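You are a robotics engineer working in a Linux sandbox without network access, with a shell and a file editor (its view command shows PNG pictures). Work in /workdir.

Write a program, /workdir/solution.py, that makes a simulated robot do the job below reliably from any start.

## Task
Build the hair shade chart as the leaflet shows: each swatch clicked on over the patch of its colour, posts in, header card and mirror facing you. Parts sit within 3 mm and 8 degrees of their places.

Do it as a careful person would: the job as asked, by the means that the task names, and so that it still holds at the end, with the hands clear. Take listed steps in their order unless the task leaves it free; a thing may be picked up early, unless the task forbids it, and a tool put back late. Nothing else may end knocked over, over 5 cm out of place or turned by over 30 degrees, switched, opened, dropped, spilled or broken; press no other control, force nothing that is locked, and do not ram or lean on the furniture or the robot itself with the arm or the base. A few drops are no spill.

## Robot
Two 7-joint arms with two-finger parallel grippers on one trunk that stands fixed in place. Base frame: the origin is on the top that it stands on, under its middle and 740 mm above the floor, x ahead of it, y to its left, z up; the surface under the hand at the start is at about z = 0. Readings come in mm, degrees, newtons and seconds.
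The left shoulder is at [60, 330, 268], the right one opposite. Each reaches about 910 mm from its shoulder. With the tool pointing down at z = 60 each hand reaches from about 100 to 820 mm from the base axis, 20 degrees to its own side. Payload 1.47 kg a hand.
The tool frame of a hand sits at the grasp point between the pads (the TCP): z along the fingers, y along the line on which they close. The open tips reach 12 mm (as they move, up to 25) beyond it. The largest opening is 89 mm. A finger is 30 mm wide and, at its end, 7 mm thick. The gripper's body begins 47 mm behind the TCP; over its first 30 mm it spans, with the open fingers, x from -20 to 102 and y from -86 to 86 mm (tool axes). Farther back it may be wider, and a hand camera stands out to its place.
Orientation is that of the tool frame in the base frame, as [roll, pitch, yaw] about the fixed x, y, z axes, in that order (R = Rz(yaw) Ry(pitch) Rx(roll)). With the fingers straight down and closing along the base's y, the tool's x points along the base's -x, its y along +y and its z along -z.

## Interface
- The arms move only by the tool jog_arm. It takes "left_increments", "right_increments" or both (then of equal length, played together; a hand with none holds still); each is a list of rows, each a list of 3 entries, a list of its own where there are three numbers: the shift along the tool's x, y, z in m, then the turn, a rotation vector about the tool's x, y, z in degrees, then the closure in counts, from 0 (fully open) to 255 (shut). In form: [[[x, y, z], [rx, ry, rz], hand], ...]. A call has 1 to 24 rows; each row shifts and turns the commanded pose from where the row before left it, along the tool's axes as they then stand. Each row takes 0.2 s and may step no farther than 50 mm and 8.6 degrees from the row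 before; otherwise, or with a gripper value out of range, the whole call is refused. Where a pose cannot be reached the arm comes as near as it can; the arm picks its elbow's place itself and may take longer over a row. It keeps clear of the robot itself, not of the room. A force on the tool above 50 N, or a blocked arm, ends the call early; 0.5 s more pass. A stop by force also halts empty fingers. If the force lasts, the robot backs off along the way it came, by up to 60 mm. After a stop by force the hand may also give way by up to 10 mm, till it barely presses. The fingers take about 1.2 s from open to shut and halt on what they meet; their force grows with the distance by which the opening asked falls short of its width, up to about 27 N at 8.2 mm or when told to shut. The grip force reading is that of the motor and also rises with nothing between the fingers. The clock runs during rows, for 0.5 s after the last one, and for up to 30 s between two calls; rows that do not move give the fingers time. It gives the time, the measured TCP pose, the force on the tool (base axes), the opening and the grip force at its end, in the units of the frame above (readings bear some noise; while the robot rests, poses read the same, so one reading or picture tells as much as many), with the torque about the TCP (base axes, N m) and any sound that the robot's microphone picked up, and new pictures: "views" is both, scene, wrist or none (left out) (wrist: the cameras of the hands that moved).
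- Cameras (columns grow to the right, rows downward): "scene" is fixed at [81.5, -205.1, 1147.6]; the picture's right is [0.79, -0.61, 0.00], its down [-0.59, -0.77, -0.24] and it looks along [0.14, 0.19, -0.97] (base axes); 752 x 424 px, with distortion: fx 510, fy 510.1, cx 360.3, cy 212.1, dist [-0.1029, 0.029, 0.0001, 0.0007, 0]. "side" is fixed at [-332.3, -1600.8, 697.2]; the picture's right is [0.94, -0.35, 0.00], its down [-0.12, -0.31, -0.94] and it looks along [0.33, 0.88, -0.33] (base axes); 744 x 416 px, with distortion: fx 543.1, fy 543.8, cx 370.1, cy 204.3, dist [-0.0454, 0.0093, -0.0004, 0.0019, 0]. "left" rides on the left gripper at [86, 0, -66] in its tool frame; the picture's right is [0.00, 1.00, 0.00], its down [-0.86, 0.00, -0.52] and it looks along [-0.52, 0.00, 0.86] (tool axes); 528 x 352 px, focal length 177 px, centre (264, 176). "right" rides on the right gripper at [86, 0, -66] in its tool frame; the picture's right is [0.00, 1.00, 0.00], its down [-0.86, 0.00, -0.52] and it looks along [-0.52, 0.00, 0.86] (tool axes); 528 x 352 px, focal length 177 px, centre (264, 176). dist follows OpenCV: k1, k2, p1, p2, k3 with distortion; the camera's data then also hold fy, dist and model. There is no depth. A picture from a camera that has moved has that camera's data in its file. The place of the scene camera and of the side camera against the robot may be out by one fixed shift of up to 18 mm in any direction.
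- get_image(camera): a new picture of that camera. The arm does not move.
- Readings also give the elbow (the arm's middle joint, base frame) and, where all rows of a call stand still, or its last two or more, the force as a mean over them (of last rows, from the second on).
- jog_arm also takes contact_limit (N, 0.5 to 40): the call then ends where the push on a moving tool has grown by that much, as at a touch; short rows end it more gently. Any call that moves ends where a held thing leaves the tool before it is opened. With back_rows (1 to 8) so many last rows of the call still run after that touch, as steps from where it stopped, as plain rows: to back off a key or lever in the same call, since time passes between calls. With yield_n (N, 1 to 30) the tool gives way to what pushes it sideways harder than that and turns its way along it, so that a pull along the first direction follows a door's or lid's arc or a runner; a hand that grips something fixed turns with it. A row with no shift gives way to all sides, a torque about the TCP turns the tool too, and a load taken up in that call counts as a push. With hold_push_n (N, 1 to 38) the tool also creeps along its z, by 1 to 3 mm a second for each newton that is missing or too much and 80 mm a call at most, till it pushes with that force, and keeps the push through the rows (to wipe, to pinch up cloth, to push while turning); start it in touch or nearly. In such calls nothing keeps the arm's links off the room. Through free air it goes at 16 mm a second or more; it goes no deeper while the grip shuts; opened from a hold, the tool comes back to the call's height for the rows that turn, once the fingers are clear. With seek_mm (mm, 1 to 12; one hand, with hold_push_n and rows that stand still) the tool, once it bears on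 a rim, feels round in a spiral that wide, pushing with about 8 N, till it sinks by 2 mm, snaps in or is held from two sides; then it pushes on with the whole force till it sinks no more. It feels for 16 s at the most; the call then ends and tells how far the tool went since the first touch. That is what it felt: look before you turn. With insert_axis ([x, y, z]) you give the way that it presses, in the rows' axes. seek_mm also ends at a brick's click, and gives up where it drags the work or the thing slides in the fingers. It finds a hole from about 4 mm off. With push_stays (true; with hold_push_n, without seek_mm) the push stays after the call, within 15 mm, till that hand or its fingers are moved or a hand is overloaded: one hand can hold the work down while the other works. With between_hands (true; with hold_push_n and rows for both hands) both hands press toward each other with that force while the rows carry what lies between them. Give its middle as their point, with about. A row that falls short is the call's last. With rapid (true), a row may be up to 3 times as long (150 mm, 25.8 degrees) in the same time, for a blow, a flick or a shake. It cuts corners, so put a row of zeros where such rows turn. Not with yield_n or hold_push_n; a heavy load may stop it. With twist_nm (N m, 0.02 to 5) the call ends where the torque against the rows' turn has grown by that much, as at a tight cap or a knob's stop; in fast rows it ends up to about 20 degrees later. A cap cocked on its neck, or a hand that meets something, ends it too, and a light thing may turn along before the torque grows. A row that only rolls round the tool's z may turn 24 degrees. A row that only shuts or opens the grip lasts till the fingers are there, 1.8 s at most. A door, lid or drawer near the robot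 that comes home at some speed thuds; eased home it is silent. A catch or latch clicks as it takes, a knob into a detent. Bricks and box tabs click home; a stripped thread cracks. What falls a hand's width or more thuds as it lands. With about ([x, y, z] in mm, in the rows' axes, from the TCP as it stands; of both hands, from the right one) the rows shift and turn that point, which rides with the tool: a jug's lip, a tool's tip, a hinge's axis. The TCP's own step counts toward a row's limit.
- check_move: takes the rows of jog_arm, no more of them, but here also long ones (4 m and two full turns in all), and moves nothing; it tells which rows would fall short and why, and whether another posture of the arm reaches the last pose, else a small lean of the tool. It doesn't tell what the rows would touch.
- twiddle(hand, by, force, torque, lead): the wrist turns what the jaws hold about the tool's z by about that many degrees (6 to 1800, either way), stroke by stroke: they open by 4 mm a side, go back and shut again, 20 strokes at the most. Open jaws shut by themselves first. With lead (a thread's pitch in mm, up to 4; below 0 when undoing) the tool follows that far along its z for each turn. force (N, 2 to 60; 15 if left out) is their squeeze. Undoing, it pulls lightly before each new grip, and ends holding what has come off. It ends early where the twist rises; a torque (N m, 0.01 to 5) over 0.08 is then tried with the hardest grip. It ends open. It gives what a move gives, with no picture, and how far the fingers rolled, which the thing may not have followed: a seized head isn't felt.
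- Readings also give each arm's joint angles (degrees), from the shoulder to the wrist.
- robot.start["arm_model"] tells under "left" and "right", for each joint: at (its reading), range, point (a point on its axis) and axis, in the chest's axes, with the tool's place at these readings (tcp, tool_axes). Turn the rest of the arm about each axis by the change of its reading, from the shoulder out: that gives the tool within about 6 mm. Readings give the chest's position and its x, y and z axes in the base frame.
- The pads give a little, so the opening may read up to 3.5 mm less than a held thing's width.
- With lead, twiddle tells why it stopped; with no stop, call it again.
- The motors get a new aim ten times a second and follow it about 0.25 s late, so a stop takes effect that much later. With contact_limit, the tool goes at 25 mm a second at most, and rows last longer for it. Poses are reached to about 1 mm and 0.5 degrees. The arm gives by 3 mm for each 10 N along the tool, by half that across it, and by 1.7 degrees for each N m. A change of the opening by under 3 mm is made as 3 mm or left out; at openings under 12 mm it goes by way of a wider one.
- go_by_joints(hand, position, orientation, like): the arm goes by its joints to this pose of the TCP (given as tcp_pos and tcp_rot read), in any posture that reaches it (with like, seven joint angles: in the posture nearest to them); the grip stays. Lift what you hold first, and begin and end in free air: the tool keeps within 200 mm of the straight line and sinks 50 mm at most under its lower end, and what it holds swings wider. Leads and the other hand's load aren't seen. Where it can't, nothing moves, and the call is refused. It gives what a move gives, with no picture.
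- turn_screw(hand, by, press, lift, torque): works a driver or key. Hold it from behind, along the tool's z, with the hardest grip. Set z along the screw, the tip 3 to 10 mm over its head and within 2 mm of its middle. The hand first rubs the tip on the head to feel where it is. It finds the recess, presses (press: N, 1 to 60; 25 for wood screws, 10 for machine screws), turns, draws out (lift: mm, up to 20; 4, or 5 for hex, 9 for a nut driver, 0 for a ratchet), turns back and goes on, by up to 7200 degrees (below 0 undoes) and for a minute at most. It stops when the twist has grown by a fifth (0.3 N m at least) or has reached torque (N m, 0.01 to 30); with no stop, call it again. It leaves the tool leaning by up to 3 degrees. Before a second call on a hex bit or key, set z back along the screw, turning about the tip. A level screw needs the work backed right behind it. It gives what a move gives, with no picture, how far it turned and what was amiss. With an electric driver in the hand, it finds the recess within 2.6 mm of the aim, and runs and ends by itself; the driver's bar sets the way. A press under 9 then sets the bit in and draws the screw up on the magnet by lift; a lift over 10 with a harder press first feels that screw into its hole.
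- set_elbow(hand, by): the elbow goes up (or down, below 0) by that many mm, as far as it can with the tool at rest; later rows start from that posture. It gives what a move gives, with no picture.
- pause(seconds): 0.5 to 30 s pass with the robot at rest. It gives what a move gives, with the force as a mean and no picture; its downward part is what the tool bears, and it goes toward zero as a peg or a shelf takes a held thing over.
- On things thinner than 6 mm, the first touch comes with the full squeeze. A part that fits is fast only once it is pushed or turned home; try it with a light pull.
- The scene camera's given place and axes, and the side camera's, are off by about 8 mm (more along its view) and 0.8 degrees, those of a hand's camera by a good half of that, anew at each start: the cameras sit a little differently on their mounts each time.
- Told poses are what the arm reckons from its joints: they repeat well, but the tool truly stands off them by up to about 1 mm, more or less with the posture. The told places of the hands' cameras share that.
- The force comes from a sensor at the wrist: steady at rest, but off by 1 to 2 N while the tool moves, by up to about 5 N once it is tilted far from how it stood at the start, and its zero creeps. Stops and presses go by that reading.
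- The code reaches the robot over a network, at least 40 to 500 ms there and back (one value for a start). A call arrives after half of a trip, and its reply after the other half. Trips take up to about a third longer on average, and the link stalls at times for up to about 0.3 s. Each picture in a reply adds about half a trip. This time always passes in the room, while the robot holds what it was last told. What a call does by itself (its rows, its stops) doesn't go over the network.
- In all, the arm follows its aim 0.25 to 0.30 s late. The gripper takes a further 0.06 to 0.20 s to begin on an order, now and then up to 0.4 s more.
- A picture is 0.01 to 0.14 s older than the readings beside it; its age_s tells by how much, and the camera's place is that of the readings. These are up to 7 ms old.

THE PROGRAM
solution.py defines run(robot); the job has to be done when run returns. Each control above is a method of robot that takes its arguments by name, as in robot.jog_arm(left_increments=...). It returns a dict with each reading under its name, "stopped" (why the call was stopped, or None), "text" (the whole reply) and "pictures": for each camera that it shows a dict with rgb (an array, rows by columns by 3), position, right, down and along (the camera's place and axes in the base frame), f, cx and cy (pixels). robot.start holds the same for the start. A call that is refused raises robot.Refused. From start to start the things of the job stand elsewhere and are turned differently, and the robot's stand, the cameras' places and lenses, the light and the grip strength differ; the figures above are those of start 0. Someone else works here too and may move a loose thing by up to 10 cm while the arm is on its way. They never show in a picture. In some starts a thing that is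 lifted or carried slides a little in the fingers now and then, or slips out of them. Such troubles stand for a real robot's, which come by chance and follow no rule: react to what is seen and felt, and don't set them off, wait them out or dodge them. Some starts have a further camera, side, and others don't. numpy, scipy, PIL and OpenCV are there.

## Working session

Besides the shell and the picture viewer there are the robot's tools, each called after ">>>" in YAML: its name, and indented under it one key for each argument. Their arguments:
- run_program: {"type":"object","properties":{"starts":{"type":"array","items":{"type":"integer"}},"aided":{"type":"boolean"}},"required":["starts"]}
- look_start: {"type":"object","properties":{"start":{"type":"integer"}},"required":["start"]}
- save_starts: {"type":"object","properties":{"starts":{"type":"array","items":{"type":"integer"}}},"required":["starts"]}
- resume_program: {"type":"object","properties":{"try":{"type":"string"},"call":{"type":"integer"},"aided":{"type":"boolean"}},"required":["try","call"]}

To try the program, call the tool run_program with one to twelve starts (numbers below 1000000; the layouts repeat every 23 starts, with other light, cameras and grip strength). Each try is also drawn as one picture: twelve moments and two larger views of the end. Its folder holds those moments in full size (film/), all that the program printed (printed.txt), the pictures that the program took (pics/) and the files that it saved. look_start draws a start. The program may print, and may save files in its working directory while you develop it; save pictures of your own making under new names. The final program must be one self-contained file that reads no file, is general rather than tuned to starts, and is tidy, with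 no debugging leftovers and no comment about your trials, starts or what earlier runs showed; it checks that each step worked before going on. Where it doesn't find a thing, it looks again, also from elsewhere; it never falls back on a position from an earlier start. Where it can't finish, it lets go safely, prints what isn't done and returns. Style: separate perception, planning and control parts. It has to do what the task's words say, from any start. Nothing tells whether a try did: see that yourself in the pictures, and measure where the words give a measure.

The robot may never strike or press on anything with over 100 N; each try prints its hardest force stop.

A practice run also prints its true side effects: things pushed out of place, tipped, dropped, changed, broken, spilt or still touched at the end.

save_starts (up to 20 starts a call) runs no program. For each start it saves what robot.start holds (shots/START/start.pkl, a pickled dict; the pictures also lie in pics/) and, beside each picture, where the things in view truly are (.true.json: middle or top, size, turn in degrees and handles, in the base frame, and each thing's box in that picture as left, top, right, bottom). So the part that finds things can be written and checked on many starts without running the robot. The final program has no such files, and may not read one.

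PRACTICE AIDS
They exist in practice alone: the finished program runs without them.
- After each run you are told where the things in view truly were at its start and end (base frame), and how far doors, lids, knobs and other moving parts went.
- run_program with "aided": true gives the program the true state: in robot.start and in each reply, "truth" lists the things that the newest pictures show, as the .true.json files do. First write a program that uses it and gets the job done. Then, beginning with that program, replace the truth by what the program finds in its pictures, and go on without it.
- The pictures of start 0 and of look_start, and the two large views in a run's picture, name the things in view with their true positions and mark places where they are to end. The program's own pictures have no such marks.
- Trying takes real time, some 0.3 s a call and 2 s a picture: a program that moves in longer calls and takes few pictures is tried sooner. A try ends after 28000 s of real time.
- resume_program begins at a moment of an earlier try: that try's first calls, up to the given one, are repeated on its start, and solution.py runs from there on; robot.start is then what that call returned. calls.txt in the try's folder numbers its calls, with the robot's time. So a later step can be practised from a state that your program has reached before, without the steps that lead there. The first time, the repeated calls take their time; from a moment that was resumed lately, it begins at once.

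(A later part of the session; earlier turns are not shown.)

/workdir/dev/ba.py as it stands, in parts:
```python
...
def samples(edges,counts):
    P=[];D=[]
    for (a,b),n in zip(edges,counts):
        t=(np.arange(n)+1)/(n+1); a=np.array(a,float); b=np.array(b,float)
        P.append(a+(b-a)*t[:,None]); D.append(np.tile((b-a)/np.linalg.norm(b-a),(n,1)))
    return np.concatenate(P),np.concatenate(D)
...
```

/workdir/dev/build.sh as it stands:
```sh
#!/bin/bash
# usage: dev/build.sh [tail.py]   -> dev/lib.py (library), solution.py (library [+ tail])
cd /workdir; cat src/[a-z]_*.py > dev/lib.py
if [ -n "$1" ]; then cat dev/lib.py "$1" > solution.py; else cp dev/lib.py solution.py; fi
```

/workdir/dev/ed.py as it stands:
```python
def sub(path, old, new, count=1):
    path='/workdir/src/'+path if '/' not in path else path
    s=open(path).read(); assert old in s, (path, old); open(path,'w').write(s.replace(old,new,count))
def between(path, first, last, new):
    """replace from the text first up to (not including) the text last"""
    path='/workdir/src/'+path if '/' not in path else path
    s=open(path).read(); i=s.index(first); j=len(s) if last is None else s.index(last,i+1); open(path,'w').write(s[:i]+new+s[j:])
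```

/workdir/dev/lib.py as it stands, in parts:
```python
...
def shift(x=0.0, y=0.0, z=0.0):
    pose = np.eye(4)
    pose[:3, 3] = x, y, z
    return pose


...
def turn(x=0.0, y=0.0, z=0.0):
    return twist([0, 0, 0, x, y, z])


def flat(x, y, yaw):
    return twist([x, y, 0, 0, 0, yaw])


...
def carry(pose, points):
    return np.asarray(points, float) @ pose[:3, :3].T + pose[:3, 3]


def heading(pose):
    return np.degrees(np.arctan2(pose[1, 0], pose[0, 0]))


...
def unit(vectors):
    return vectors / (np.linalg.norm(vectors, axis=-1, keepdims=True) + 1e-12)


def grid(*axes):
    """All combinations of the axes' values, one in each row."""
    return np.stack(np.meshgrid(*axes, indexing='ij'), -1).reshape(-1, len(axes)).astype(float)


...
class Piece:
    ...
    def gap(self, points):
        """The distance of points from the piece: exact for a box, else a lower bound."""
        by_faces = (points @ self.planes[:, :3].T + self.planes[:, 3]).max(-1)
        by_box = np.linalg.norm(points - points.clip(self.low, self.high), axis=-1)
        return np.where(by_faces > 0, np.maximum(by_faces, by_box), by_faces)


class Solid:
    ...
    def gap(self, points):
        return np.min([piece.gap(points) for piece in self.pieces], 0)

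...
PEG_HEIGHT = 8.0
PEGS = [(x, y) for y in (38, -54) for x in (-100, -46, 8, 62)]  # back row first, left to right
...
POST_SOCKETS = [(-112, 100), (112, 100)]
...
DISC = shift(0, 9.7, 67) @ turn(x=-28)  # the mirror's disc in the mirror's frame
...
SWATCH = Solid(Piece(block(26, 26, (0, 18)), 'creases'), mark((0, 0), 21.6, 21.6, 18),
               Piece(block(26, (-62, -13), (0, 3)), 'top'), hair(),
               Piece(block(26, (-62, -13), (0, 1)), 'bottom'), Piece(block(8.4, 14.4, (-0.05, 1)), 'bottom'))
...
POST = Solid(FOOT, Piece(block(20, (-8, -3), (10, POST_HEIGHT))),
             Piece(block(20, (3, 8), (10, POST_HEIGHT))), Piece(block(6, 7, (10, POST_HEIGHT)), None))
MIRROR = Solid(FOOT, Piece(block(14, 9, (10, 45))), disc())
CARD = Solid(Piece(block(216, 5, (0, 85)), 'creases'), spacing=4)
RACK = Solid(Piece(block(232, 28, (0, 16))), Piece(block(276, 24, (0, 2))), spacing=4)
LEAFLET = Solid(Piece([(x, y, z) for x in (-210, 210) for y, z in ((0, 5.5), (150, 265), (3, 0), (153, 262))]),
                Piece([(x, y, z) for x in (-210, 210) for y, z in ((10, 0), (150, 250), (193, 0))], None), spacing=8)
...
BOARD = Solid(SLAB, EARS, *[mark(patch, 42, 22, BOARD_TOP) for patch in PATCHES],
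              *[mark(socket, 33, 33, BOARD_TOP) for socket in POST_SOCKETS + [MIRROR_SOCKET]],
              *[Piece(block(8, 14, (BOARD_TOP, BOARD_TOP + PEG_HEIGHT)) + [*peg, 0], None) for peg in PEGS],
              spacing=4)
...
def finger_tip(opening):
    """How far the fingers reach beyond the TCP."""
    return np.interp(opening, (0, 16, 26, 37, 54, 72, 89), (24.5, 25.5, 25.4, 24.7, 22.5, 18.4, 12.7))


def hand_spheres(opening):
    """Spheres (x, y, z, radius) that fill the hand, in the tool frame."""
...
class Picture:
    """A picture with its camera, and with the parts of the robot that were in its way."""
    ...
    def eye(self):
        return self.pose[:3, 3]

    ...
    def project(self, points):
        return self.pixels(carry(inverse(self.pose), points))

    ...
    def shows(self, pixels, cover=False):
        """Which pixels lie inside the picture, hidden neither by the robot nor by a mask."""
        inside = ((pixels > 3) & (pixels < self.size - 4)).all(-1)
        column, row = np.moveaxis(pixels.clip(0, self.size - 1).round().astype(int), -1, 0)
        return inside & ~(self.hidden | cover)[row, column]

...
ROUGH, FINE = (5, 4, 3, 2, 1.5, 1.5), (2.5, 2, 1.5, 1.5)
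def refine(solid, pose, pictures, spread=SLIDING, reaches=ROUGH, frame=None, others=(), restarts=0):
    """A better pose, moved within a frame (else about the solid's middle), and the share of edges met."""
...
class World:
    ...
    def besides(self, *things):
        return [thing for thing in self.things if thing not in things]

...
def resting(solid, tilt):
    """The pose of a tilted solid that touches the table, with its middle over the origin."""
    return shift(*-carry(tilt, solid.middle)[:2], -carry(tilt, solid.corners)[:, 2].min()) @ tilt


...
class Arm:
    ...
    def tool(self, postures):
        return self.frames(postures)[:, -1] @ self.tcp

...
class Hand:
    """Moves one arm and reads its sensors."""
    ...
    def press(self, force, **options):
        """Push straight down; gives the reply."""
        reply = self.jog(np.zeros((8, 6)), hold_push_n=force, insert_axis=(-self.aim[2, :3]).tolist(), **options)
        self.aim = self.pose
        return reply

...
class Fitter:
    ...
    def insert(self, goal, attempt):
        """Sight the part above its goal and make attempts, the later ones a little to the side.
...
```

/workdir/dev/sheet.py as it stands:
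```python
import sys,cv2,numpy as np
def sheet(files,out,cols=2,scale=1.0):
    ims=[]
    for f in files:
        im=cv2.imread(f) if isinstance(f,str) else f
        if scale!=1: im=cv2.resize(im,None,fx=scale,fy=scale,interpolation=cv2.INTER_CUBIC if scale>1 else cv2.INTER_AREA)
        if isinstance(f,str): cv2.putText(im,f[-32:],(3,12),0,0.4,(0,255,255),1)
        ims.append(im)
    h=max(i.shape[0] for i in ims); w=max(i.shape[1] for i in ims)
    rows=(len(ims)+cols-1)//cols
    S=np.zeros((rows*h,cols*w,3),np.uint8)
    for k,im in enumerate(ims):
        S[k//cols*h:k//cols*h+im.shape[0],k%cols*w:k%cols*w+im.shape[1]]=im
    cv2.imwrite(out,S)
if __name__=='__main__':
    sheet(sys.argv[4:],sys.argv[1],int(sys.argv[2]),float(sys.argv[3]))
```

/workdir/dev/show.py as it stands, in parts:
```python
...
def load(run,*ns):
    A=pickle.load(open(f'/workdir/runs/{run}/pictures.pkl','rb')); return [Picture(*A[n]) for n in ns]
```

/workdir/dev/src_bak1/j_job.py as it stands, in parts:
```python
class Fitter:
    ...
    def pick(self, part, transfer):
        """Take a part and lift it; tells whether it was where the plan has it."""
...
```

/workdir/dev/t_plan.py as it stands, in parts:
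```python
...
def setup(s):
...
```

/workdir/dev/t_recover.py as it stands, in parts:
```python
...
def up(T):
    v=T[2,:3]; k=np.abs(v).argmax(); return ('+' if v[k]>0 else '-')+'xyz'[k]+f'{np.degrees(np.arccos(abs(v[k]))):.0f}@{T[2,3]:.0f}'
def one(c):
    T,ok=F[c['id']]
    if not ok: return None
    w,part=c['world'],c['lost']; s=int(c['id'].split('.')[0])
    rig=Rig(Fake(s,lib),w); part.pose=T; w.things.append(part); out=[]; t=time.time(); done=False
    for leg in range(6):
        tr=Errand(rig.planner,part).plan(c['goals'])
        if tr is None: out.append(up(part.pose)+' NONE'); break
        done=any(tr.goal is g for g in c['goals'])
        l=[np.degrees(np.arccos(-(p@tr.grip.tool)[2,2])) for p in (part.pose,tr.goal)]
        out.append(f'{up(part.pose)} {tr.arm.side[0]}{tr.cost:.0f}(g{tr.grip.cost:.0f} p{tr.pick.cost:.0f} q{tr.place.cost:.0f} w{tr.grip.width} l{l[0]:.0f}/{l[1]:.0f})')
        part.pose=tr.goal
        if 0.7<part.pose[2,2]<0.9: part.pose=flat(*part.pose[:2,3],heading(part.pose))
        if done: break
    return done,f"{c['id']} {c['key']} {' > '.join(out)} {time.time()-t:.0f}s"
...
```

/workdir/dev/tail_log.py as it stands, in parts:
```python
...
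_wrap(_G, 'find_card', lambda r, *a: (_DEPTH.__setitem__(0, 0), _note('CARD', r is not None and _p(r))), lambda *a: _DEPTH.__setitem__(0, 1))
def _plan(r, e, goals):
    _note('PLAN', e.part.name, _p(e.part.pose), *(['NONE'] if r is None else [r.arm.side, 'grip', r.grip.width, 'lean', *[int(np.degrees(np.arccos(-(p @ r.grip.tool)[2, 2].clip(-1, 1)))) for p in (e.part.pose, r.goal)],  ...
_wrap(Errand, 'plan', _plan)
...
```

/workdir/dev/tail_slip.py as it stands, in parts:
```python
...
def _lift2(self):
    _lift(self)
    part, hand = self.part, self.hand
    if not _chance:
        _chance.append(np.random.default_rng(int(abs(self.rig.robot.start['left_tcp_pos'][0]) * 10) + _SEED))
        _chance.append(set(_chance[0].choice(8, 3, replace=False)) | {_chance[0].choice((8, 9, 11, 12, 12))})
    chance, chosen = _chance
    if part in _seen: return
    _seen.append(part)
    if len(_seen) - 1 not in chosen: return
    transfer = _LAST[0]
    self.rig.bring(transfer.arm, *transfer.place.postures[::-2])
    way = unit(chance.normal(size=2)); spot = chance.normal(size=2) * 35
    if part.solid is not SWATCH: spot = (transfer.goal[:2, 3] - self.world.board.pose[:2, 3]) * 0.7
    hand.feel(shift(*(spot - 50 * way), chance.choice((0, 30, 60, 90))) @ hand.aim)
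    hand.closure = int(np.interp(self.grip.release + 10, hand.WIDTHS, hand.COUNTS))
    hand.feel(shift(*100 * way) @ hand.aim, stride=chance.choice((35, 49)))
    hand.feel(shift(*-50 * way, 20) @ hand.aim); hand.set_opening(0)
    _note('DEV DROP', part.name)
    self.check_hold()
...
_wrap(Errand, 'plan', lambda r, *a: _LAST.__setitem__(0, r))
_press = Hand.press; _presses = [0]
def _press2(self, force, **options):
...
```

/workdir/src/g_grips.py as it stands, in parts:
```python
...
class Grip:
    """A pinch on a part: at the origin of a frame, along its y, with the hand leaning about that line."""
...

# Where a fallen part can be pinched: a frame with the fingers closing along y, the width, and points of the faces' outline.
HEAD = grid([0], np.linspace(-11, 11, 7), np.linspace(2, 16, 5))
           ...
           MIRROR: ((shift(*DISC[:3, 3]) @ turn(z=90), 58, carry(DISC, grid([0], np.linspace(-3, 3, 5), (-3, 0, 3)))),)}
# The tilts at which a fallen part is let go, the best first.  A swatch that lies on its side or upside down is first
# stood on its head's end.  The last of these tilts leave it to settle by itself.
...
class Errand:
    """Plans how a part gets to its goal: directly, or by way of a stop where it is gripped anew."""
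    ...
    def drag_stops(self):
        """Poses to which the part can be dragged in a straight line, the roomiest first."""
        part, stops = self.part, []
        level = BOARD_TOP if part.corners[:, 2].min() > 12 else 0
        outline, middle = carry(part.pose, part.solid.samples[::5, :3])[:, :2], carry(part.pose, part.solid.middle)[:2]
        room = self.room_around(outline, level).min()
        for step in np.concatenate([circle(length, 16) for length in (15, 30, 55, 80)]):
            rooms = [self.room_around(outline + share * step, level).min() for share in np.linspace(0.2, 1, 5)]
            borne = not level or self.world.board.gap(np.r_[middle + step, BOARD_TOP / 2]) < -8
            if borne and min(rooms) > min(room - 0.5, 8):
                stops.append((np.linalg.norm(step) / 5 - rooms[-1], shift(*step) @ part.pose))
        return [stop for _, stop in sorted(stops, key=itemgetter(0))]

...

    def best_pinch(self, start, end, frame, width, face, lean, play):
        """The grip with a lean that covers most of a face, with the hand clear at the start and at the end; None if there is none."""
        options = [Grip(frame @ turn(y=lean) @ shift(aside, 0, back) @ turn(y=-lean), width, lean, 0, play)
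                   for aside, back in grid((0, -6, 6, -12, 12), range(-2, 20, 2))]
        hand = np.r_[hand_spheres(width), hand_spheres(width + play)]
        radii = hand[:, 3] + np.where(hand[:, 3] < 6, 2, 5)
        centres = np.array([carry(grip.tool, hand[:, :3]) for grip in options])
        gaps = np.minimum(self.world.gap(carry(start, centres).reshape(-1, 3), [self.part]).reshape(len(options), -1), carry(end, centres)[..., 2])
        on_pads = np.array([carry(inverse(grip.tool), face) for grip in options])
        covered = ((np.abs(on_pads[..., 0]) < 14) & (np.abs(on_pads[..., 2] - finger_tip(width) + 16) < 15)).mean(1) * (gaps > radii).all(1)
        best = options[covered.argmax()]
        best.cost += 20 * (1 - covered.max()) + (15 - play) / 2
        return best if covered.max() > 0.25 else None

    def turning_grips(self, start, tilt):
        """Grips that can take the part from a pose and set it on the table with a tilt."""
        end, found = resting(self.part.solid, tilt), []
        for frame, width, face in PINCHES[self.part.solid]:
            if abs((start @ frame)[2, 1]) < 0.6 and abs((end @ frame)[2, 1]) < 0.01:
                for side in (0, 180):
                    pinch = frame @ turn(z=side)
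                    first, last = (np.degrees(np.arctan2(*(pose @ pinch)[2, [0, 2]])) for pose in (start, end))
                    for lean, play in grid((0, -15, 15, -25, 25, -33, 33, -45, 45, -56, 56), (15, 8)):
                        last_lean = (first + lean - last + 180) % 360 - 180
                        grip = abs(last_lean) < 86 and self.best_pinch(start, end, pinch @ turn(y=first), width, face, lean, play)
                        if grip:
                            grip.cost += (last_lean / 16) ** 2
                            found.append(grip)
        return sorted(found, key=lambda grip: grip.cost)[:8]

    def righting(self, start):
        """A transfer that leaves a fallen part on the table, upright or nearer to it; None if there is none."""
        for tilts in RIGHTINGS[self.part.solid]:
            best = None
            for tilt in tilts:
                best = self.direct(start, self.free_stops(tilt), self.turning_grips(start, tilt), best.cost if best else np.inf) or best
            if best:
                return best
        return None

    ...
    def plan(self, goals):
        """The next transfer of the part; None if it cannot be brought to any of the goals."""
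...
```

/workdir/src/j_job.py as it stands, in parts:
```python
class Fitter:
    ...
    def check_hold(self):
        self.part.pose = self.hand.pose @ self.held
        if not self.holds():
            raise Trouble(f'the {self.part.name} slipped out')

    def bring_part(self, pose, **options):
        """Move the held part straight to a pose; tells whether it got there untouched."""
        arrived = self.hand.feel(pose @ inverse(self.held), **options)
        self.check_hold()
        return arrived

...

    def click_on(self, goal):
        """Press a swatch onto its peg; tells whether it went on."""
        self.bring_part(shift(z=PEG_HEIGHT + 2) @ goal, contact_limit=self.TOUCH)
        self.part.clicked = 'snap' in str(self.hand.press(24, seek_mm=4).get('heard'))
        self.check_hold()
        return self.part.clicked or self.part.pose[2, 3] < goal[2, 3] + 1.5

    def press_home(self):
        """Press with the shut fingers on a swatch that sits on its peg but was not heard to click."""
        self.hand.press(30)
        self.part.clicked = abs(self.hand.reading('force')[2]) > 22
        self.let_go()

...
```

```bash
cd /workdir && for f in $(grep -l "left the tool" runs/*/log.txt); do n=$(grep -n "left the tool" $f | head -1 | cut -d: -f1); echo "$f lifts_before=$(head -$n $f | grep -c '^PLAN') slips=$(grep -c 'left the tool' $f)"; sed -n "$((n-3)),${n}p" $f | sed 's/ F \[.*\] w / w /' | cut -c1-130; done 2>&1 | head -60
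cat > /tmp/t.py <<'EOF'
import sys; sys.path.insert(0,'/workdir/dev')
from tlib import *
A=pickle.load(open('/workdir/runs/024_start7/pictures.pkl','rb'))
T0=flat(545,-46,-103)@shift(y=-96); T1=flat(576,-53,-96)@shift(y=-96)
for i,a in enumerate(A):
    p=Picture(*a)
    if p.shows(p.project(carry(T0,LEAFLET.samples[:,:3]))).mean()>0.4:
        r=[refine(LEAFLET,T,[p],(2,2,0,0,0,.5),FINE)[1] for T in (T0,T1)]
        print(i,'%.2f/%.2f'%tuple(r),end=' ')
EOF
python /tmp/t.py
```

```text
runs/017_start4/log.txt lifts_before=7 slips=1
  #146 283s jo l [271.8 -99.4  27.9] w 40.8 {'contact_limit': 5.0}   
  #147 285s jo l [271.8 -99.3  27.8] w 26.0    
  #148 286s jo l [272.1 -99.7  80.6] w 26.0    
  #149 289s go l [374.9  80.9  98.6] w 0.0   stopped (left hand): the held thing left the tool; the commanded pose  
runs/019_start13/log.txt lifts_before=7 slips=1
  #180 picture 46 left [387.5 137.8 144.1]
   board offset [ 0.5 -0.4 -0.2 -0.   0.1  0. ]
   in hand 1 [-0.1 -0.2  0.   0.   0.   0.2] 0.94 
  #181 374s jo l [287.2 135.9  79.3] w 0.0 {'contact_limit': 5.0}  row 2: the held thing left the tool; the commanded pose is now 
runs/022_start16/log.txt lifts_before=1 slips=1
  #49 89s jo r [ 486.8 -413.2   28.3] w 26.0    
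  #50 91s jo r [ 486.8 -413.6   81.3] w 26.0    
  #51 92s go r [ 487.2 -414.1  190.5] w 26.0    
  #52 95s go r [375.1  89.7  98.6] w 0.0   stopped (right hand): the held thing left the tool; the commanded pose 
runs/022_start18/log.txt lifts_before=3 slips=1
  #78 170s jo r [ 337.  -140.3   28.6] w 26.0    
  #79 172s jo r [ 338.2 -140.6   81.2] w 26.0    
  #80 174s go l [279.1 203.2 630.3] w 34.4    
  #81 176s go r [371.  -10.3  98.6] w 0.0  [ -8. -12.   1.  16.  -0.  -4. -18.] stopped (right hand): the held thing left the tool
runs/023_start18/log.txt lifts_before=8 slips=1
  #185 394s jo l [ 377.8 -304.9   28.1] w 41.6 {'contact_limit': 5.0}   
  #186 395s jo l [ 377.9 -305.    28.5] w 26.0    
  #187 397s jo l [ 377.5 -304.4   80. ] w 26.0    
  #188 399s go l [ 382.9 -236.4  114.9] w 0.0  [  7.  47.   0. -71.  -0.  23. 123.] stopped (left hand): the held thing left the t
runs/023_start22/log.txt lifts_before=2 slips=2
  #68 136s jo r [416.6 -98.5  31.1] w 25.9    
  #69 137s jo r [416.1 -99.4  83.9] w 25.9    
  #70 140s go l [279.1 203.4 630.2] w 34.4    
  #71 142s go r [322.7 131.2 101.5] w 0.0   stopped (right hand): the held thing left the tool; the commanded pose 
runs/024_start9/log.txt lifts_before=15 slips=1
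  #355 885s jo l [319.6 550.9  28.5] w 25.9    
  #356 886s jo l [319.7 550.5  80.6] w 25.9    
  #357 888s go l [319.8 550.  190.5] w 25.9    
  #358 890s go l [360.9 456.4 172.2] w 0.0  [-72.   5.   0. -18.  -0.  13. 126.] stopped (left hand): the held thing left the tool
0 0.69/0.33 2 0.54/0.42 3 0.72/0.29 4 1.00/0.40 5 1.00/0.71 12 0.96/0.42 15 0.55/0.52 19 0.66/0.34 20 0.91/0.47 29 0.88/0.35 30 0.96/0.27 34 1.00/0.18 41 0.94/0.49 47 0.76/0.37 51 0.92/0.44 68 0.96/0.22 71 0.99/0.62 79 0.82/0.54 84 0.65/0.63 86 0.98/0.49 88 0.95/0.54 89 0.98/0.48 92 0.95/0.28 93 0.84/0.24 101 0.81/0.27 103 1.00/0.45 109 0.31/0.97 110 0.16/0.97 111 0.12/1.00 112 0.32/0.98 115 0.00/0.98 117 0.04/1.00 120 0.22/0.77 124 0.18/0.83 126 0.16/0.84 129 0.40/0.88 132 0.27/0.68 133 0.26/0.74 
```

```bash
cd /workdir && awk '/picture 103 /{f=1} f{print} /picture 109 /{exit}' runs/024_start7/log.txt | grep -v "board offset\|in hand\|     fit" | cut -c1-190; sed -n 28,40p runs/024_start7/log.txt | cut -c1-160
```

```text
  #444 picture 103 right [ 275.8 -558.4  161.7]
  #445 1007s jo r [ 264.3 -452.8  145.6] F [ 1.3 -0.2 -0.6] T [0.04, 0.21, 0.11] w 30.7    
  #446 1010s jo r [ 264.1 -452.4   85.8] F [ 1.4 -0.3 -0.3] T [0.03, 0.21, 0.11] w 30.7 {'contact_limit': 5.0}   
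  #447 1011s jo r [ 264.  -452.4   85.8] F [ 1.3 -0.2 -0.2] T [0.02, 0.2, 0.11] w 16.1    
  #448 1012s jo r [ 264.3 -452.9  137.8] F [ 1.5 -0.1 -1. ] T [0.04, 0.23, 0.11] w 16.1    
  #449 1015s go r [ 357.3 -166.3  203.7] F [ 1.3 -0.4 -0.3] T [0.06, 0.17, -0.09] w 16.1    
  #450 1016s go r [ 387.5 -114.2  143.4] F [ 1.4 -0.2 -0.5] T [0.02, 0.19, -0.09] w 16.1    
  #451 1018s jo r [ 498.  -163.1  173.7] F [ 0.6 -0.6  0.4] T [0.04, 0.23, -0.12] w 16.1    
  #452 1019s jo r [ 417.1 -222.8  173.1] F [ 1.6  0.1 -0.5] T [-0.06, 0.22, -0.11] w 34.1    
  #453 1020s jo r [ 457.5 -192.2  192.7] F [ 1.4 -0.4  0. ] T [0.04, 0.19, -0.1] w 34.1    
  #454 1022s jo r [ 457.2 -192.5  193.8] F [ 1.4 -0.2 -0.1] T [0.01, 0.18, -0.1] w 0.0    
DEV DROP post
TROUBLE the post slipped out
TROUBLE the post slipped out
TROUBLE the post slipped out
  #455 1023s jo r [ 457.2 -192.5  193.8] F [ 1.4 -0.2 -0.2] T [0.01, 0.19, -0.1] w 23.9    
  #456 1024s jo r [ 457.4 -192.2  253.8] F [ 1.3 -0.2 -0.3] T [0.0, 0.17, -0.1] w 23.9    
SEARCH ['post']
STRAY post [ 246.1 -413.8   32. ] h90.0 t0.0 [0.0, 0.0, 1.0] 0.0 TRUE-EST [ 16.9 -31.2 -32. ] 7.0
  #457 1028s jo r [ 457.5 -192.2  253.5] F [ 1.4 -0.3 -0.2] T [0.02, 0.2, -0.1] w 88.7    
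  #458 1030s go r [ 274.2 -396.9  177. ] F [ 1.7 -0.1 -0.7] T [-0.01, 0.27, -0.05] w 88.7    
  #459 picture 104 right [ 364.8 -345.4  203.7]
  #460 1032s go r [ 246.1 -447.2  177.3] F [ 1.6 -0.1 -0.2] T [-0.01, 0.24, 0.09] w 88.7    
  #461 picture 105 right [ 247.3 -550.5  204.3]
  #462 1037s go r [ 268.4 -426.7  178.7] F [ 1.5 -0.1 -0.2] T [-0.01, 0.23, -0.01] w 88.7    
  #463 picture 106 right [ 193.  -383.   239.1]
STRAY post [ 419.8 -211.6   38.4] h-160.4 t68.3 [0.88, -0.3, -0.37] 0.83 TRUE-EST [ 3.4 -2.5 -6.2] 35.4
PLAN post [ 419.8 -211.6   38.4] h-160.4 t68.3 right grip 16 lean 17 19  cost 17.9 = g11.5 p5.4 q0.0 -> [ 414.1 -376.8   15.4] h109.6 t87.0
  #464 1050s jo r [ 268.3 -426.7  178.4] F [ 1.6 -0.2 -0.2] T [0.01, 0.25, -0.01] w 30.7    
  #465 1053s go r [ 351.4 -249.3  145.9] F [ 1.7 -0.4 -0.1] T [0.04, 0.24, -0.05] w 30.7    
  #466 picture 107 right [ 385.3 -167.5  206.1]
  #467 1054s jo r [ 355.  -245.9  146.2] F [ 1.6 -0.2  0. ] T [0.03, 0.24, -0.05] w 30.7    
  #468 1059s jo r [ 383.7 -267.8   32.7] F [ 1.6 -0.2  0.1] T [0.03, 0.24, -0.04] w 30.7 {'contact_limit': 5.0}   
  #469 1060s jo r [ 384.2 -267.3   33.6] F [ 1.  -0.4  3.4] T [0.11, 0.22, -0.04] w 18.9    
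TROUBLE the fingers did not close on the post
TROUBLE the post slipped out
TROUBLE the post slipped out
  #470 1062s jo r [ 384.  -267.3   32.9] F [ 1.3 -0.4  0. ] T [0.06, 0.2, -0.03] w 24.5    
  #471 1064s jo r [ 355.5 -246.2  145.5] F [ 1.3 -0.4 -0.3] T [0.05, 0.18, -0.03] w 24.5    
SEARCH ['post']
  #472 1066s jo r [ 355.4 -246.2  145.4] F [ 1.3 -0.5 -0.3] T [0.06, 0.18, -0.03] w 88.3    
  #473 1068s go r [ 401.1 -196.   210.5] F [ 1.6 -0.1  0. ] T [0.01, 0.22, -0.09] w 88.3    
  #474 picture 108 right [401.9 -92.6 236.7]
  #475 1071s go r [ 420.  -228.   270.7] F [ 1.3  0.  -0.5] T [-0.02, 0.21, 0.06] w 88.3    
  #476 1072s go r [ 449.4 -280.4  210.5] F [ 1.4 -0.2 -0.3] T [0.01, 0.22, 0.05] w 88.3  [ 9.  0. -9. -0.  0.  0. -0.]  
  #477 picture 109 right [ 540.3 -332.2  236.8]
  #28 48s go r [ 223.6 -524.6  629.4] F [ 0.1  0.  -0.1] T [0.02, 0.01, -0.03] w 88.7    
  #29 50s go l [ 315.6 -240.5  335.8] F [0.5 0.1 0.1] T [-0.02, 0.09, -0.03] w 88.7    
  #30 picture 12 left [ 349.7 -299.9  420.5]
  #31 52s go r [ 177.5 -143.   689.8] F [ 0.3  0.  -0.1] T [0.01, 0.06, 0.02] w 88.7    
  #32 54s go r [147.1 -91.9 630.2] F [0.2 0.4 0.3] T [-0.06, 0.05, 0.01] w 88.7    
  #33 56s go l [ 154.8 -372.9  368.5] F [-0.4  0.2 -0.2] T [-0.05, -0.02, 0.02] w 88.7    
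  #34 58s go l [ 118.3 -300.   335.8] F [-0.4  0.   0.6] T [0.0, -0.05, -0.02] w 88.7    
  #35 picture 13 left [  48.7 -299.3  420.3]
TROUBLE there is no clear way for the right arm
TROUBLE there is no clear way for the right arm
  #36 84s go l [ 121.1 -285.8  353.6] F [-0.6  0.4  0.1] T [-0.02, -0.07, 0.02] w 88.7    
  #37 86s go l [474.8  10.1 400.6] F [-0.1  0.3 -0.3] T [-0.06, 0.0, 0.01] w 88.7    
  #38 89s go l [447.6 398.2 395.8] F [0.4 0.  0.4] T [0.0, 0.07, -0.01] w 88.7    
```

```bash
cd /workdir && cat > /tmp/e1.py <<'EOF'
import sys; sys.path.insert(0,'/workdir/dev')
from ed import *
between('g_grips.py','# Where a fallen part can be pinched','# The tilts at which','''# Where a fallen part can be pinched: a frame with the fingers closing along y, the width, and spots (x, z) of the faces.
HEAD_SIDE, HEAD_TOP = [grid(np.linspace(-12, 12, 9), np.linspace(-high, high, 9)) for high in (8, 12)]
COLUMN = grid((-6, 0, 6), np.linspace(-10, 10, 5))
PINCHES = {SWATCH: ((shift(z=9) @ turn(z=90), 26, HEAD_SIDE), (shift(z=9), 26, HEAD_SIDE), (shift(z=9) @ turn(x=90), 18, HEAD_TOP)),
           POST: ((shift(z=76), 16, COLUMN), (shift(z=76) @ turn(z=90), 20, COLUMN)),
           MIRROR: ((DISC @ turn(z=90), 58, grid(np.linspace(-3, 3, 5), (-3, 0, 3))),)}
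''')
between('g_grips.py','    def best_pinch(','    def righting(','''    def best_pinch(self, start, end, frame, width, face, lean, play):
        """The grip with a lean that covers most of a face, with the hand clear at the start and at the end; else None."""
        options = [Grip(frame @ turn(y=lean) @ shift(aside, 0, back) @ turn(y=-lean), width, lean, (15 - play) / 2, play)
                   for aside, back in grid((0, -6, 6, -12, 12), np.arange(-2, 25, 1.5))]
        tools = np.array([grip.tool for grip in options])
        on_pads = (face - tools[:, None, :3, 3]) @ tools[:, :3, :3] - [0, 0, finger_tip(width) - 16]
        covered = (np.abs(on_pads[..., ::2]) < (14, 15)).all(2).mean(1)
        hand = np.r_[hand_spheres(width + 2), hand_spheres(width + play)]
        for index in np.argsort(-covered, kind='stable')[:np.count_nonzero(covered > 0.06)]:
            centres = carry(tools[index], hand[:, :3])
            free = np.minimum(carry(start, centres)[:, 2], carry(end, centres)[:, 2]) - hand[:, 3] - np.where(hand[:, 3] < 6, 2, 5)
            if free.min() > 0 and (self.part.solid.gap(centres) > hand[:, 3] - 0.5).all() and (
                    self.world.gap(carry(start, centres), [self.part]) > hand[:, 3] + np.where(hand[:, 3] < 6, 2, 5)).all():
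                options[index].cost += 20 * (1 - covered[index]) + 2 / covered[index] - 2
                return options[index]
        return None

    def turning_grips(self, start, tilt):
        """Grips that can take the part from a pose and set it on the table with a tilt."""
        end, found = resting(self.part.solid, tilt), []
        for frame, width, spots in PINCHES[self.part.solid]:
            face = carry(frame, np.insert(spots, 1, 0, axis=1))
            if abs((start @ frame)[2, 1]) < 0.6 and abs((end @ frame)[2, 1]) < 0.01:
                for pinch in (frame, frame @ turn(z=180)):
                    first, last = (np.degrees(np.arctan2(*(pose @ pinch)[2, [0, 2]])) for pose in (start, end))
                    for lean, play in grid((0, -15, 15, -25, 25, -33, 33, -45, 45, -56, 56), (15, 8)):
                        last_lean = (first + lean - last + 180) % 360 - 180
                        grip = abs(last_lean) < 86 and self.best_pinch(start, end, pinch @ turn(y=first), width, face, lean, play)
                        if grip:
                            grip.cost += (last_lean / 16) ** 2 + self.planner.chance.exponential(3 * len(self.failed[1:]))
                            found.append(grip)
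        return sorted(found, key=lambda grip: grip.cost)[:12]

''')
sub('g_grips.py','min(rooms) > min(room - 0.5, 8)','min(rooms) > min(room - (3 if part.fallen else 0.5), 8)')
sub('g_grips.py','''                stops.append((np.linalg.norm(step) / 5 - rooms[-1], shift(*step) @ part.pose))''','''                luck = self.planner.chance.exponential(6 * len(self.failed[1:]))
                stops.append((np.linalg.norm(step) / 5 - rooms[-1] + luck, shift(*step) @ part.pose))''')
sub('/workdir/dev/tail_log.py',"def _plan(r, e, goals):\n","""_WORLDS = []
def _plan(r, e, goals):
    if r is None or e.part.fallen:
        names = {SWATCH: 'SWATCH', POST: 'POST', MIRROR: 'MIRROR', CARD: 'CARD', BOARD: 'BOARD', RACK: 'RACK', LEAFLET: 'LEAFLET'}
        pack = lambda t: (t.name, names.get(t.solid) or t.solid.corners, t.pose, t.colour, t.fitted)
        _WORLDS.append(dict(lost=pack(e.part), things=[pack(t) for t in e.world.besides(e.part)], outline=e.world.outline, goals=goals, planned=r is not None))
        pickle.dump(_WORLDS, open('worlds.pkl', 'wb'))
""")
EOF
python /tmp/e1.py && dev/build.sh dev/tail_log.py && cat > dev/t_wedge.py <<'EOF'
from t_plan import *
from t_recover import up
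def pose_of(p,h,row):
    row=unit(np.array(row,float)); R=Rotation.align_vectors([[0,0,1]],[row])[0].as_matrix(); T=np.eye(4); T[:3,:3]=R
    return shift(*p)@turn(z=h-heading(T))@T
def chain(rig,part,goals):
    out=[]; t=time.time()
    for leg in range(6):
        tr=Errand(rig.planner,part).plan(goals)
        if tr is None: out.append(up(part.pose)+' NONE'); break
        l=[np.degrees(np.arccos(-(p@tr.grip.tool)[2,2].clip(-1,1))) for p in (part.pose,tr.goal)]
        out.append(f'{up(part.pose)} {tr.arm.side[0]}{tr.cost:.0f}(g{tr.grip.cost:.0f} p{tr.pick.cost:.0f} q{tr.place.cost:.0f} w{tr.grip.width}{"xyz"[np.abs(tr.grip.tool[:3,1]).argmax()]} l{l[0]:.0f}/{l[1]:.0f})')
        part.pose=tr.goal
        if 0.7<part.pose[2,2]<0.9: part.pose=flat(*part.pose[:2,3],heading(part.pose))
        if any(tr.goal is g for g in goals): break
    return ' > '.join(out)+f' {time.time()-t:.0f}s'
if __name__=='__main__':
  post=np.eye(4); z=unit(np.array([21.4,47.7,-1.5])); x=unit(np.array([0,0,1.])-z[2]*z); post[:3,:3]=np.c_[x,np.cross(z,x),z]; post[:3,3]=589.6,-264.7,14.7
  for s,n,peg0,yaw,pose in ((5,5,(470.4,222.5),-135,pose_of((431.3,218.4,23.2),-111.3,(.39,.01,.92))),(9,1,(324.6,239.8),-90.1,pose_of((342.9,210.9,18),-80.4,(0,0,1))),(0,8,(374.4,90),-90,post)):
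    f,w,rig=setup(s); b=w.board.pose=flat(*peg0,yaw)@shift(100,-38)
    for name,p in zip(names[:n],PEGS):
        t=[t for t in w.things if t.name==name][0]; t.pose=b@shift(*p,18); t.fitted=True
    part=[t for t in w.things if t.name==(names+['post'])[n]][-1]; part.pose=pose
    if n==8: w.things=[t for t in w.things if t.name!='mirror']
    print(s,chain(rig,part,[b@shift(*PEGS[n],18) if n<8 else b@shift(*POST_SOCKETS[1],6)]),flush=True)
EOF
time timeout 550 python dev/t_wedge.py
```

```text
5 +z23@23 l48(g36 p11 q0 w26y l15/38) > +z0@0 l3(g2 p0 q0 w26x l15/15) 8s
9 +z0@18 r35(g23 p11 q0 w26y l0/0) > +z0@0 r1(g0 p0 q0 w26x l0/0) 10s
0 +x2@15 r77(g62 p14 q0 w16y l33/32) > +x3@15 r31(g30 p0 q0 w16y l25/68) > +z0@0 r5(g0 p4 q0 w16y l0/0) 6s
real	0m25.403s
user	0m25.481s
sys	0m0.102s
```

```bash
cd /workdir && python - <<'EOF'
import sys; sys.path.insert(0,'/workdir/dev')
from ed import *
sub('g_grips.py',"POST: ((shift(z=76), 16, COLUMN), (shift(z=76) @ turn(z=90), 20, COLUMN)),","POST: [(shift(z=z) @ turn(z=yaw), width, COLUMN) for z in (76, 36) for yaw, width in ((0, 16), (90, 20))],")
sub('/workdir/dev/t_recover.py',"w{tr.grip.width} l","w{tr.grip.width}{\"xyz\"[np.abs(tr.grip.tool[:3,1]).argmax()]} l")
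sub('/workdir/dev/t_recover.py',"(g{tr.grip.cost:.0f} p{tr.pick.cost:.0f} q{tr.place.cost:.0f} ","(")
EOF
dev/build.sh dev/tail_log.py; time timeout 575 python dev/t_recover.py | sed 's/ > +z0@0 [^>]*) / > ok /' | grep -v "^[0-9.]* [a-z]* +z[0-9]@[0-9]* [lr][0-9]*(w26x[^>]*> ok"
```

```text
0.0 gold -x3@31 l80(w18z l15/63) > -y10@15 r38(w26x l18/40) > ok 10s
0.2 silver -x1@31 r53(w26y l33/56) > ok 7s
0.3 black +x1@13 r11(w18z l1/1) > +x0@13 r65(w26y l56/34) > ok 27s
0.4 post +z0@18 l4(w20x l0/0) > ok 5s
0.5 post +x3@16 NONE 7s
0.6 mirror -y7@16 r18(w58x l33/50) > ok 3s
14.1 pink -x1@13 l53(w26y l33/56) > ok 7s
14.2 red +z21@22 r11(w26x l15/6) > ok 5s
14.4 post +y14@15 l16(w20x l25/51) > ok 7s
18.0 black +z0@0 l3(w0y l15/15) > ok 5s
18.1 orange -x2@14 r53(w26y l33/56) > ok 4s
18.2 purple +z0@0 r2(w26x l0/0) 1s
18.3 post +y4@16 l45(w20x l15/79) > ok 5s
18.4 mirror -y18@15 l26(w58x l15/57) > ok 9s
21.0 black +z5@2 l27(w26y l4/3) > ok 6s
21.1 red +x1@31 r40(w18z l25/55) > -y10@15 l18(w26x l27/30) > ok 17s
21.4 post +y4@16 l36(w20x l33/61) > ok 3s
21.5 post +x5@34 l31(w16y l33/62) > ok 3s
21.6 mirror +y28@27 NONE 13s
22.2 red +z2@18 r21(w26y l1/2) > ok 7s
22.3 post +x3@15 r7(w16y l15/15) > +x3@15 l78(w16y l45/48) > ok 19s
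22.4 post +x4@16 l35(w16y l15/79) > ok 14s
22.5 mirror +y28@26 NONE 8s
5.0 purple -x3@32 r60(w26y l33/57) > ok 13s
5.1 brown +x1@31 l59(w26y l33/56) > ok 11s
5.3 post +y4@16 l2(w20x l0/0) > +y4@16 l31(w20x l33/61) > ok 17s
5.4 post +y4@16 r1(w20x l1/0) > +y4@16 r31(w20x l33/61) > ok 19s
5.5 mirror -y18@15 l26(w58x l15/57) > ok 5s
7.0 black -z20@41 l61(w26x l34/67) > -y8@15 l18(w26x l25/25) > -y8@15 r21(w26x l33/30) > ok 30s
7.1 red -z12@20 r2(w0x l0/0) > -z12@20 r20(w26x l15/14) > -z13@24 l42(w26x l33/62) > -y8@15 l30(w26x l15/48) > ok 27s
7.3 pink +z1@18 l36(w26y l0/1) > ok 9s
7.4 post +z0@0 l5(w16y l0/0) 1s
7.5 post +x3@16 r28(w16y l33/60) > ok 3s
7.6 mirror -y7@33 r1(w0x l0/0) > -y7@33 l19(w58x l25/58) > ok 11s
9.0 orange -x13@13 r58(w26y l33/44) > ok 7s
9.4 post +z0@0 l5(w16y l0/0) 1s
9.5 post +y4@16 l29(w20x l33/61) > ok 5s
9.6 mirror +y34@37 NONE 13s
44 of 48
real	3m31.150s
user	6m44.754s
sys	0m3.944s
```

```bash
cd /workdir && sed -n '396,411p' runs/024_start0/log.txt | cut -c1-230; echo; sed -n '243,260p' runs/024_start0/log.txt | grep -v "board offset" | cut -c1-200; grep -c "grip 0 lean.*18\. \] h.*-> .* 18\. \]" runs/024_*/log.txt; grep -h "seek_mm" runs/02[24]_*/log.txt | grep -v snap | cut -c1-260
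```

```text
  #278 648s jo r [275.4  89.6  59.8] F [-0.7 -0.1 -0.1] T [0.02, -0.11, 0.01] w 26.0 {'contact_limit': 5.0}   
  #279 665s jo r [275.9  89.7  50.9] F [-1.1  2.2  7.7] T [0.08, -0.21, 0.05] w 26.0 {'hold_push_n': 24, 'seek_mm': 4}   {'the right ': [0.2, -0.5, 0.0]}
  #280 667s jo r [275.7  89.7  50.9] F [-0.7 -0.2 -0.2] T [0.04, -0.13, 0.02] w 34.4    
  #281 668s jo r [276.9  86.3 139.5] F [-0.4 -0.1  0. ] T [0.03, -0.07, 0.0] w 34.4    
  #282 picture 76 right [174.9  89.7 157.5]
   board offset [ 0.1 -0.6  0.4  0.1 -0.1 -0.1]
     fit [ 0.  -0.2  0.1 -0.3 -0.  -0.4] 0.79
SITS swatch for patch 5 True
PLAN swatch for patch 5 [282.4  90.   18. ] h-90.0 t0.0 right grip 0 lean 0 0 DRAG cost 1.2 = g0.0 p0.0 q0.0 -> [282.4  90.   18. ] h-90.0 t0.0
  #283 670s jo r [277.   86.4 139.2] F [-0.6 -0.1 -0.1] T [0.02, -0.09, 0.01] w 0.0    
  #284 672s go r [282.4  90.  146.1] F [-0.4 -0.3 -0.2] T [0.06, -0.07, 0.01] w 0.0    
  #285 673s jo r [282.2  89.9 146.1] F [-0.2 -0.2 -0.2] T [0.05, -0.04, 0.01] w 0.0    
  #286 677s jo r [282.5  90.   64.7] F [-0.4  0.   0.2] T [0.01, -0.08, 0.01] w 0.0 {'contact_limit': 5.0}   
  #287 680s jo r [283.   90.7  60.2] F [ -6.7 -12.5  29.8] T [-0.26, 0.08, 0.04] w 0.0 {'hold_push_n': 30}   {'heard': 'snap'}
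  #288 681s jo r [281.7  89.2 132.5] F [-0.5  0.1 -0.3] T [0.0, -0.08, 0.01] w 0.0    
PLAN swatch for patch 6 [ 53.4 227.2   0. ] h38.7 t0.0 right grip 26 lean 14 14  cost 15.5 = g1.6 p12.5 q0.0 -> [282.4  36.   18. ] h-90.0 t0.0

DEV WEAK PRESS
  #175 410s jo l [375.4  35.2  51.7] F [-0.9  0.9  3. ] T [0.04, 0.02, 0.02] w 26.0 {'hold_push_n': 4}   
  #176 412s jo l [375.2  35.7  97.2] F [-0.1 -0.1 -0.6] T [0.01, -0.01, -0.01] w 26.0    
  #177 414s go r [349.4 -90.5 224.3] F [-1.7 -0.4 -0.3] T [0.09, -0.18, -0.14] w 88.8    
  #178 picture 52 left [285.9  33.  165.7]
  #179 picture 53 right [ 348.6 -193.4  208.3]
   in hand 2 [1.5 0.2 0.5 0.1 1.2 0.2] 0.88 TRUE-EST [ 0.4 -0.1  0.2] -0.1
  #180 417s jo l [374.8  35.6  55.3] F [-0.3 -0.2 -0.1] T [0.05, -0.03, 0.01] w 26.0 {'contact_limit': 5.0}   
  #181 426s jo l [375.5  36.   46.2] F [ 0.4 -0.1  0.6] T [0.08, 0.06, 0.01] w 26.0 {'hold_push_n': 24, 'seek_mm': 4}  row 8: it sank and bears again, or is held from two sides; the command {'the left
  #182 427s jo l [375.4  36.   46.1] F [-0.1  0.1 -0.2] T [0.0, 0.0, 0.01] w 34.4    
  #183 428s jo l [375.4  35.9 147.6] F [ 0.1 -0.2 -0.1] T [0.03, 0.03, 0.01] w 34.4    
  #184 picture 54 left [284.9  35.6 214.5]
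     fit [-0.2  0.2 -0.   0.2  0.1 -0.5] 0.96
SITS swatch for patch 2 True
PLAN swatch for patch 3 [ 421.6 -250.2    0. ] h127.6 t0.0 right grip 26 lean 0 0  cost 0.9 = g0.0 p0.0 q0.0 -> [374.4 -18.   18. ] h-90.0 t0.0
runs/024_start0/log.txt:0
runs/024_start1/log.txt:0
runs/024_start3/log.txt:0
runs/024_start5/log.txt:0
runs/024_start7/log.txt:0
runs/024_start9/log.txt:0
  #243 687s jo r [231.3 240.4  47.6] F [2.1 4.9 1.2] T [0.12, -0.05, 0.05] w 26.0 {'hold_push_n': 24, 'seek_mm': 4}   {'the right ': [-0.4, -0.4, 0.1]}
  #124 206s jo r [375.6  35.5  54.2] F [0.1 0.  0.3] T [-0.01, 0.02, 0.0] w 26.0 {'hold_push_n': 24, 'seek_mm': 4}  row 4: the force on the tool passed its limit at 50 N (the readings ar {'the right ': [0.0, -0.4, -0.2], 'stops so far': '1, the hardest at 50 N
  #191 493s jo l [398.5 140.2  51.7] F [1.2 2.5 0.9] T [0.05, 0.04, 0.0] w 25.9 {'hold_push_n': 24, 'seek_mm': 4}   {'the left ': [-0.2, -0.7, 0.1]}
  #200 517s jo l [400.7 139.1  51.3] F [-0.3  0.5  3.7] T [-0.02, 0.03, 0.02] w 25.9 {'hold_push_n': 24, 'seek_mm': 4}  row 8: it sank and bears again, or is held from two sides; the command {'the left ': [1.0, -0.1, 0.2]}
  #204 507s jo l [178.9  89.7  50.5] F [0.3 0.7 1.4] T [-0.04, 0.05, -0.01] w 25.9 {'hold_push_n': 24, 'seek_mm': 4}  row 8: it sank and bears again, or is held from two sides; the command {'the left ': [-1.0, -0.3, 0.0]}
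  #88 194s jo r [371.7  81.   50.2] F [-1.4  4.6  3.6] T [0.15, 0.06, 0.06] w 25.9 {'hold_push_n': 24, 'seek_mm': 4}   {'the right ': [0.6, -0.8, 0.0]}
  #91 231s jo l [333.5  36.4  51.5] F [-8.  -3.6 10.3] T [-0.09, 0.22, 0.01] w 25.9 {'hold_push_n': 24, 'seek_mm': 4}   {'the left ': [0.8, -0.2, -0.2]}
  #279 665s jo r [275.9  89.7  50.9] F [-1.1  2.2  7.7] T [0.08, -0.21, 0.05] w 26.0 {'hold_push_n': 24, 'seek_mm': 4}   {'the right ': [0.2, -0.5, 0.0]}
  #246 598s jo r [375.7 -72.2  47.9] F [-8.   2.  10.2] T [0.05, 0.31, 0.03] w 25.9 {'hold_push_n': 24, 'seek_mm': 4}   {'the right ': [0.2, -0.3, -0.1]}
  #337 825s jo r [283.9  89.7  48. ] F [-8.5  3.6  5.6] T [0.08, 0.19, 0.02] w 25.9 {'hold_push_n': 24, 'seek_mm': 4}   {'the right ': [0.5, -0.6, 0.0]}
```

```bash
cd /workdir && python - <<'EOF'
import sys; sys.path.insert(0,'/workdir/dev')
from ed import *
between('j_job.py','    def click_on(','    def press_home(','''    def click_on(self, goal):
        """Feel a swatch onto its peg and press it home; tells whether it went on."""
        part = self.part
        self.bring_part(shift(z=PEG_HEIGHT + 2) @ goal, contact_limit=self.TOUCH)
        for options in ({'seek_mm': 4}, {}):
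            part.clicked = 'snap' in str(self.hand.press(24, **options).get('heard'))
            self.check_hold()
            if part.clicked or part.pose[2, 3] > goal[2, 3] + 4:
                break
        return part.clicked or part.pose[2, 3] < goal[2, 3] + 1.5

''')
sub('/workdir/dev/tail_slip.py',"    if part.solid is not SWATCH: spot = (transfer.goal[:2, 3] - self.world.board.pose[:2, 3]) * 0.7\n","    if part.solid is not SWATCH: spot = (self.world.board.pose[:2, 3] - transfer.goal[:2, 3]) * 0.5\n")
between('/workdir/dev/tail_slip.py','_press = Hand.press',None,'')
EOF
dev/build.sh dev/tail_log.py; rm -rf dev/src_bak3; cp -r src dev/src_bak3; cat > dev/judge.py <<'EOF'
"""true end state of runs: dev/judge.py runs/025_*"""
import sys,glob,os
for d in sys.argv[1:]: print(d,os.listdir(d))
EOF
python dev/judge.py runs/024_start0; cat runs/024_start0/printed.txt | head; tail -3 runs/024_start0/calls.txt | cut -c1-300
```

```text
runs/024_start0 ['log.txt', 'film', 'calls.txt', 'solution.py', 'pictures.pkl', 'printed.txt', 'pics', 'film.png']
Trouble: no hand can bring the post to its place.
Trouble: no hand can bring the post to its place.
Not fitted: post, header card.
446 1034.6 s get_image
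447 1037.0 s go_by_joints
448 1037.1 s get_image
```

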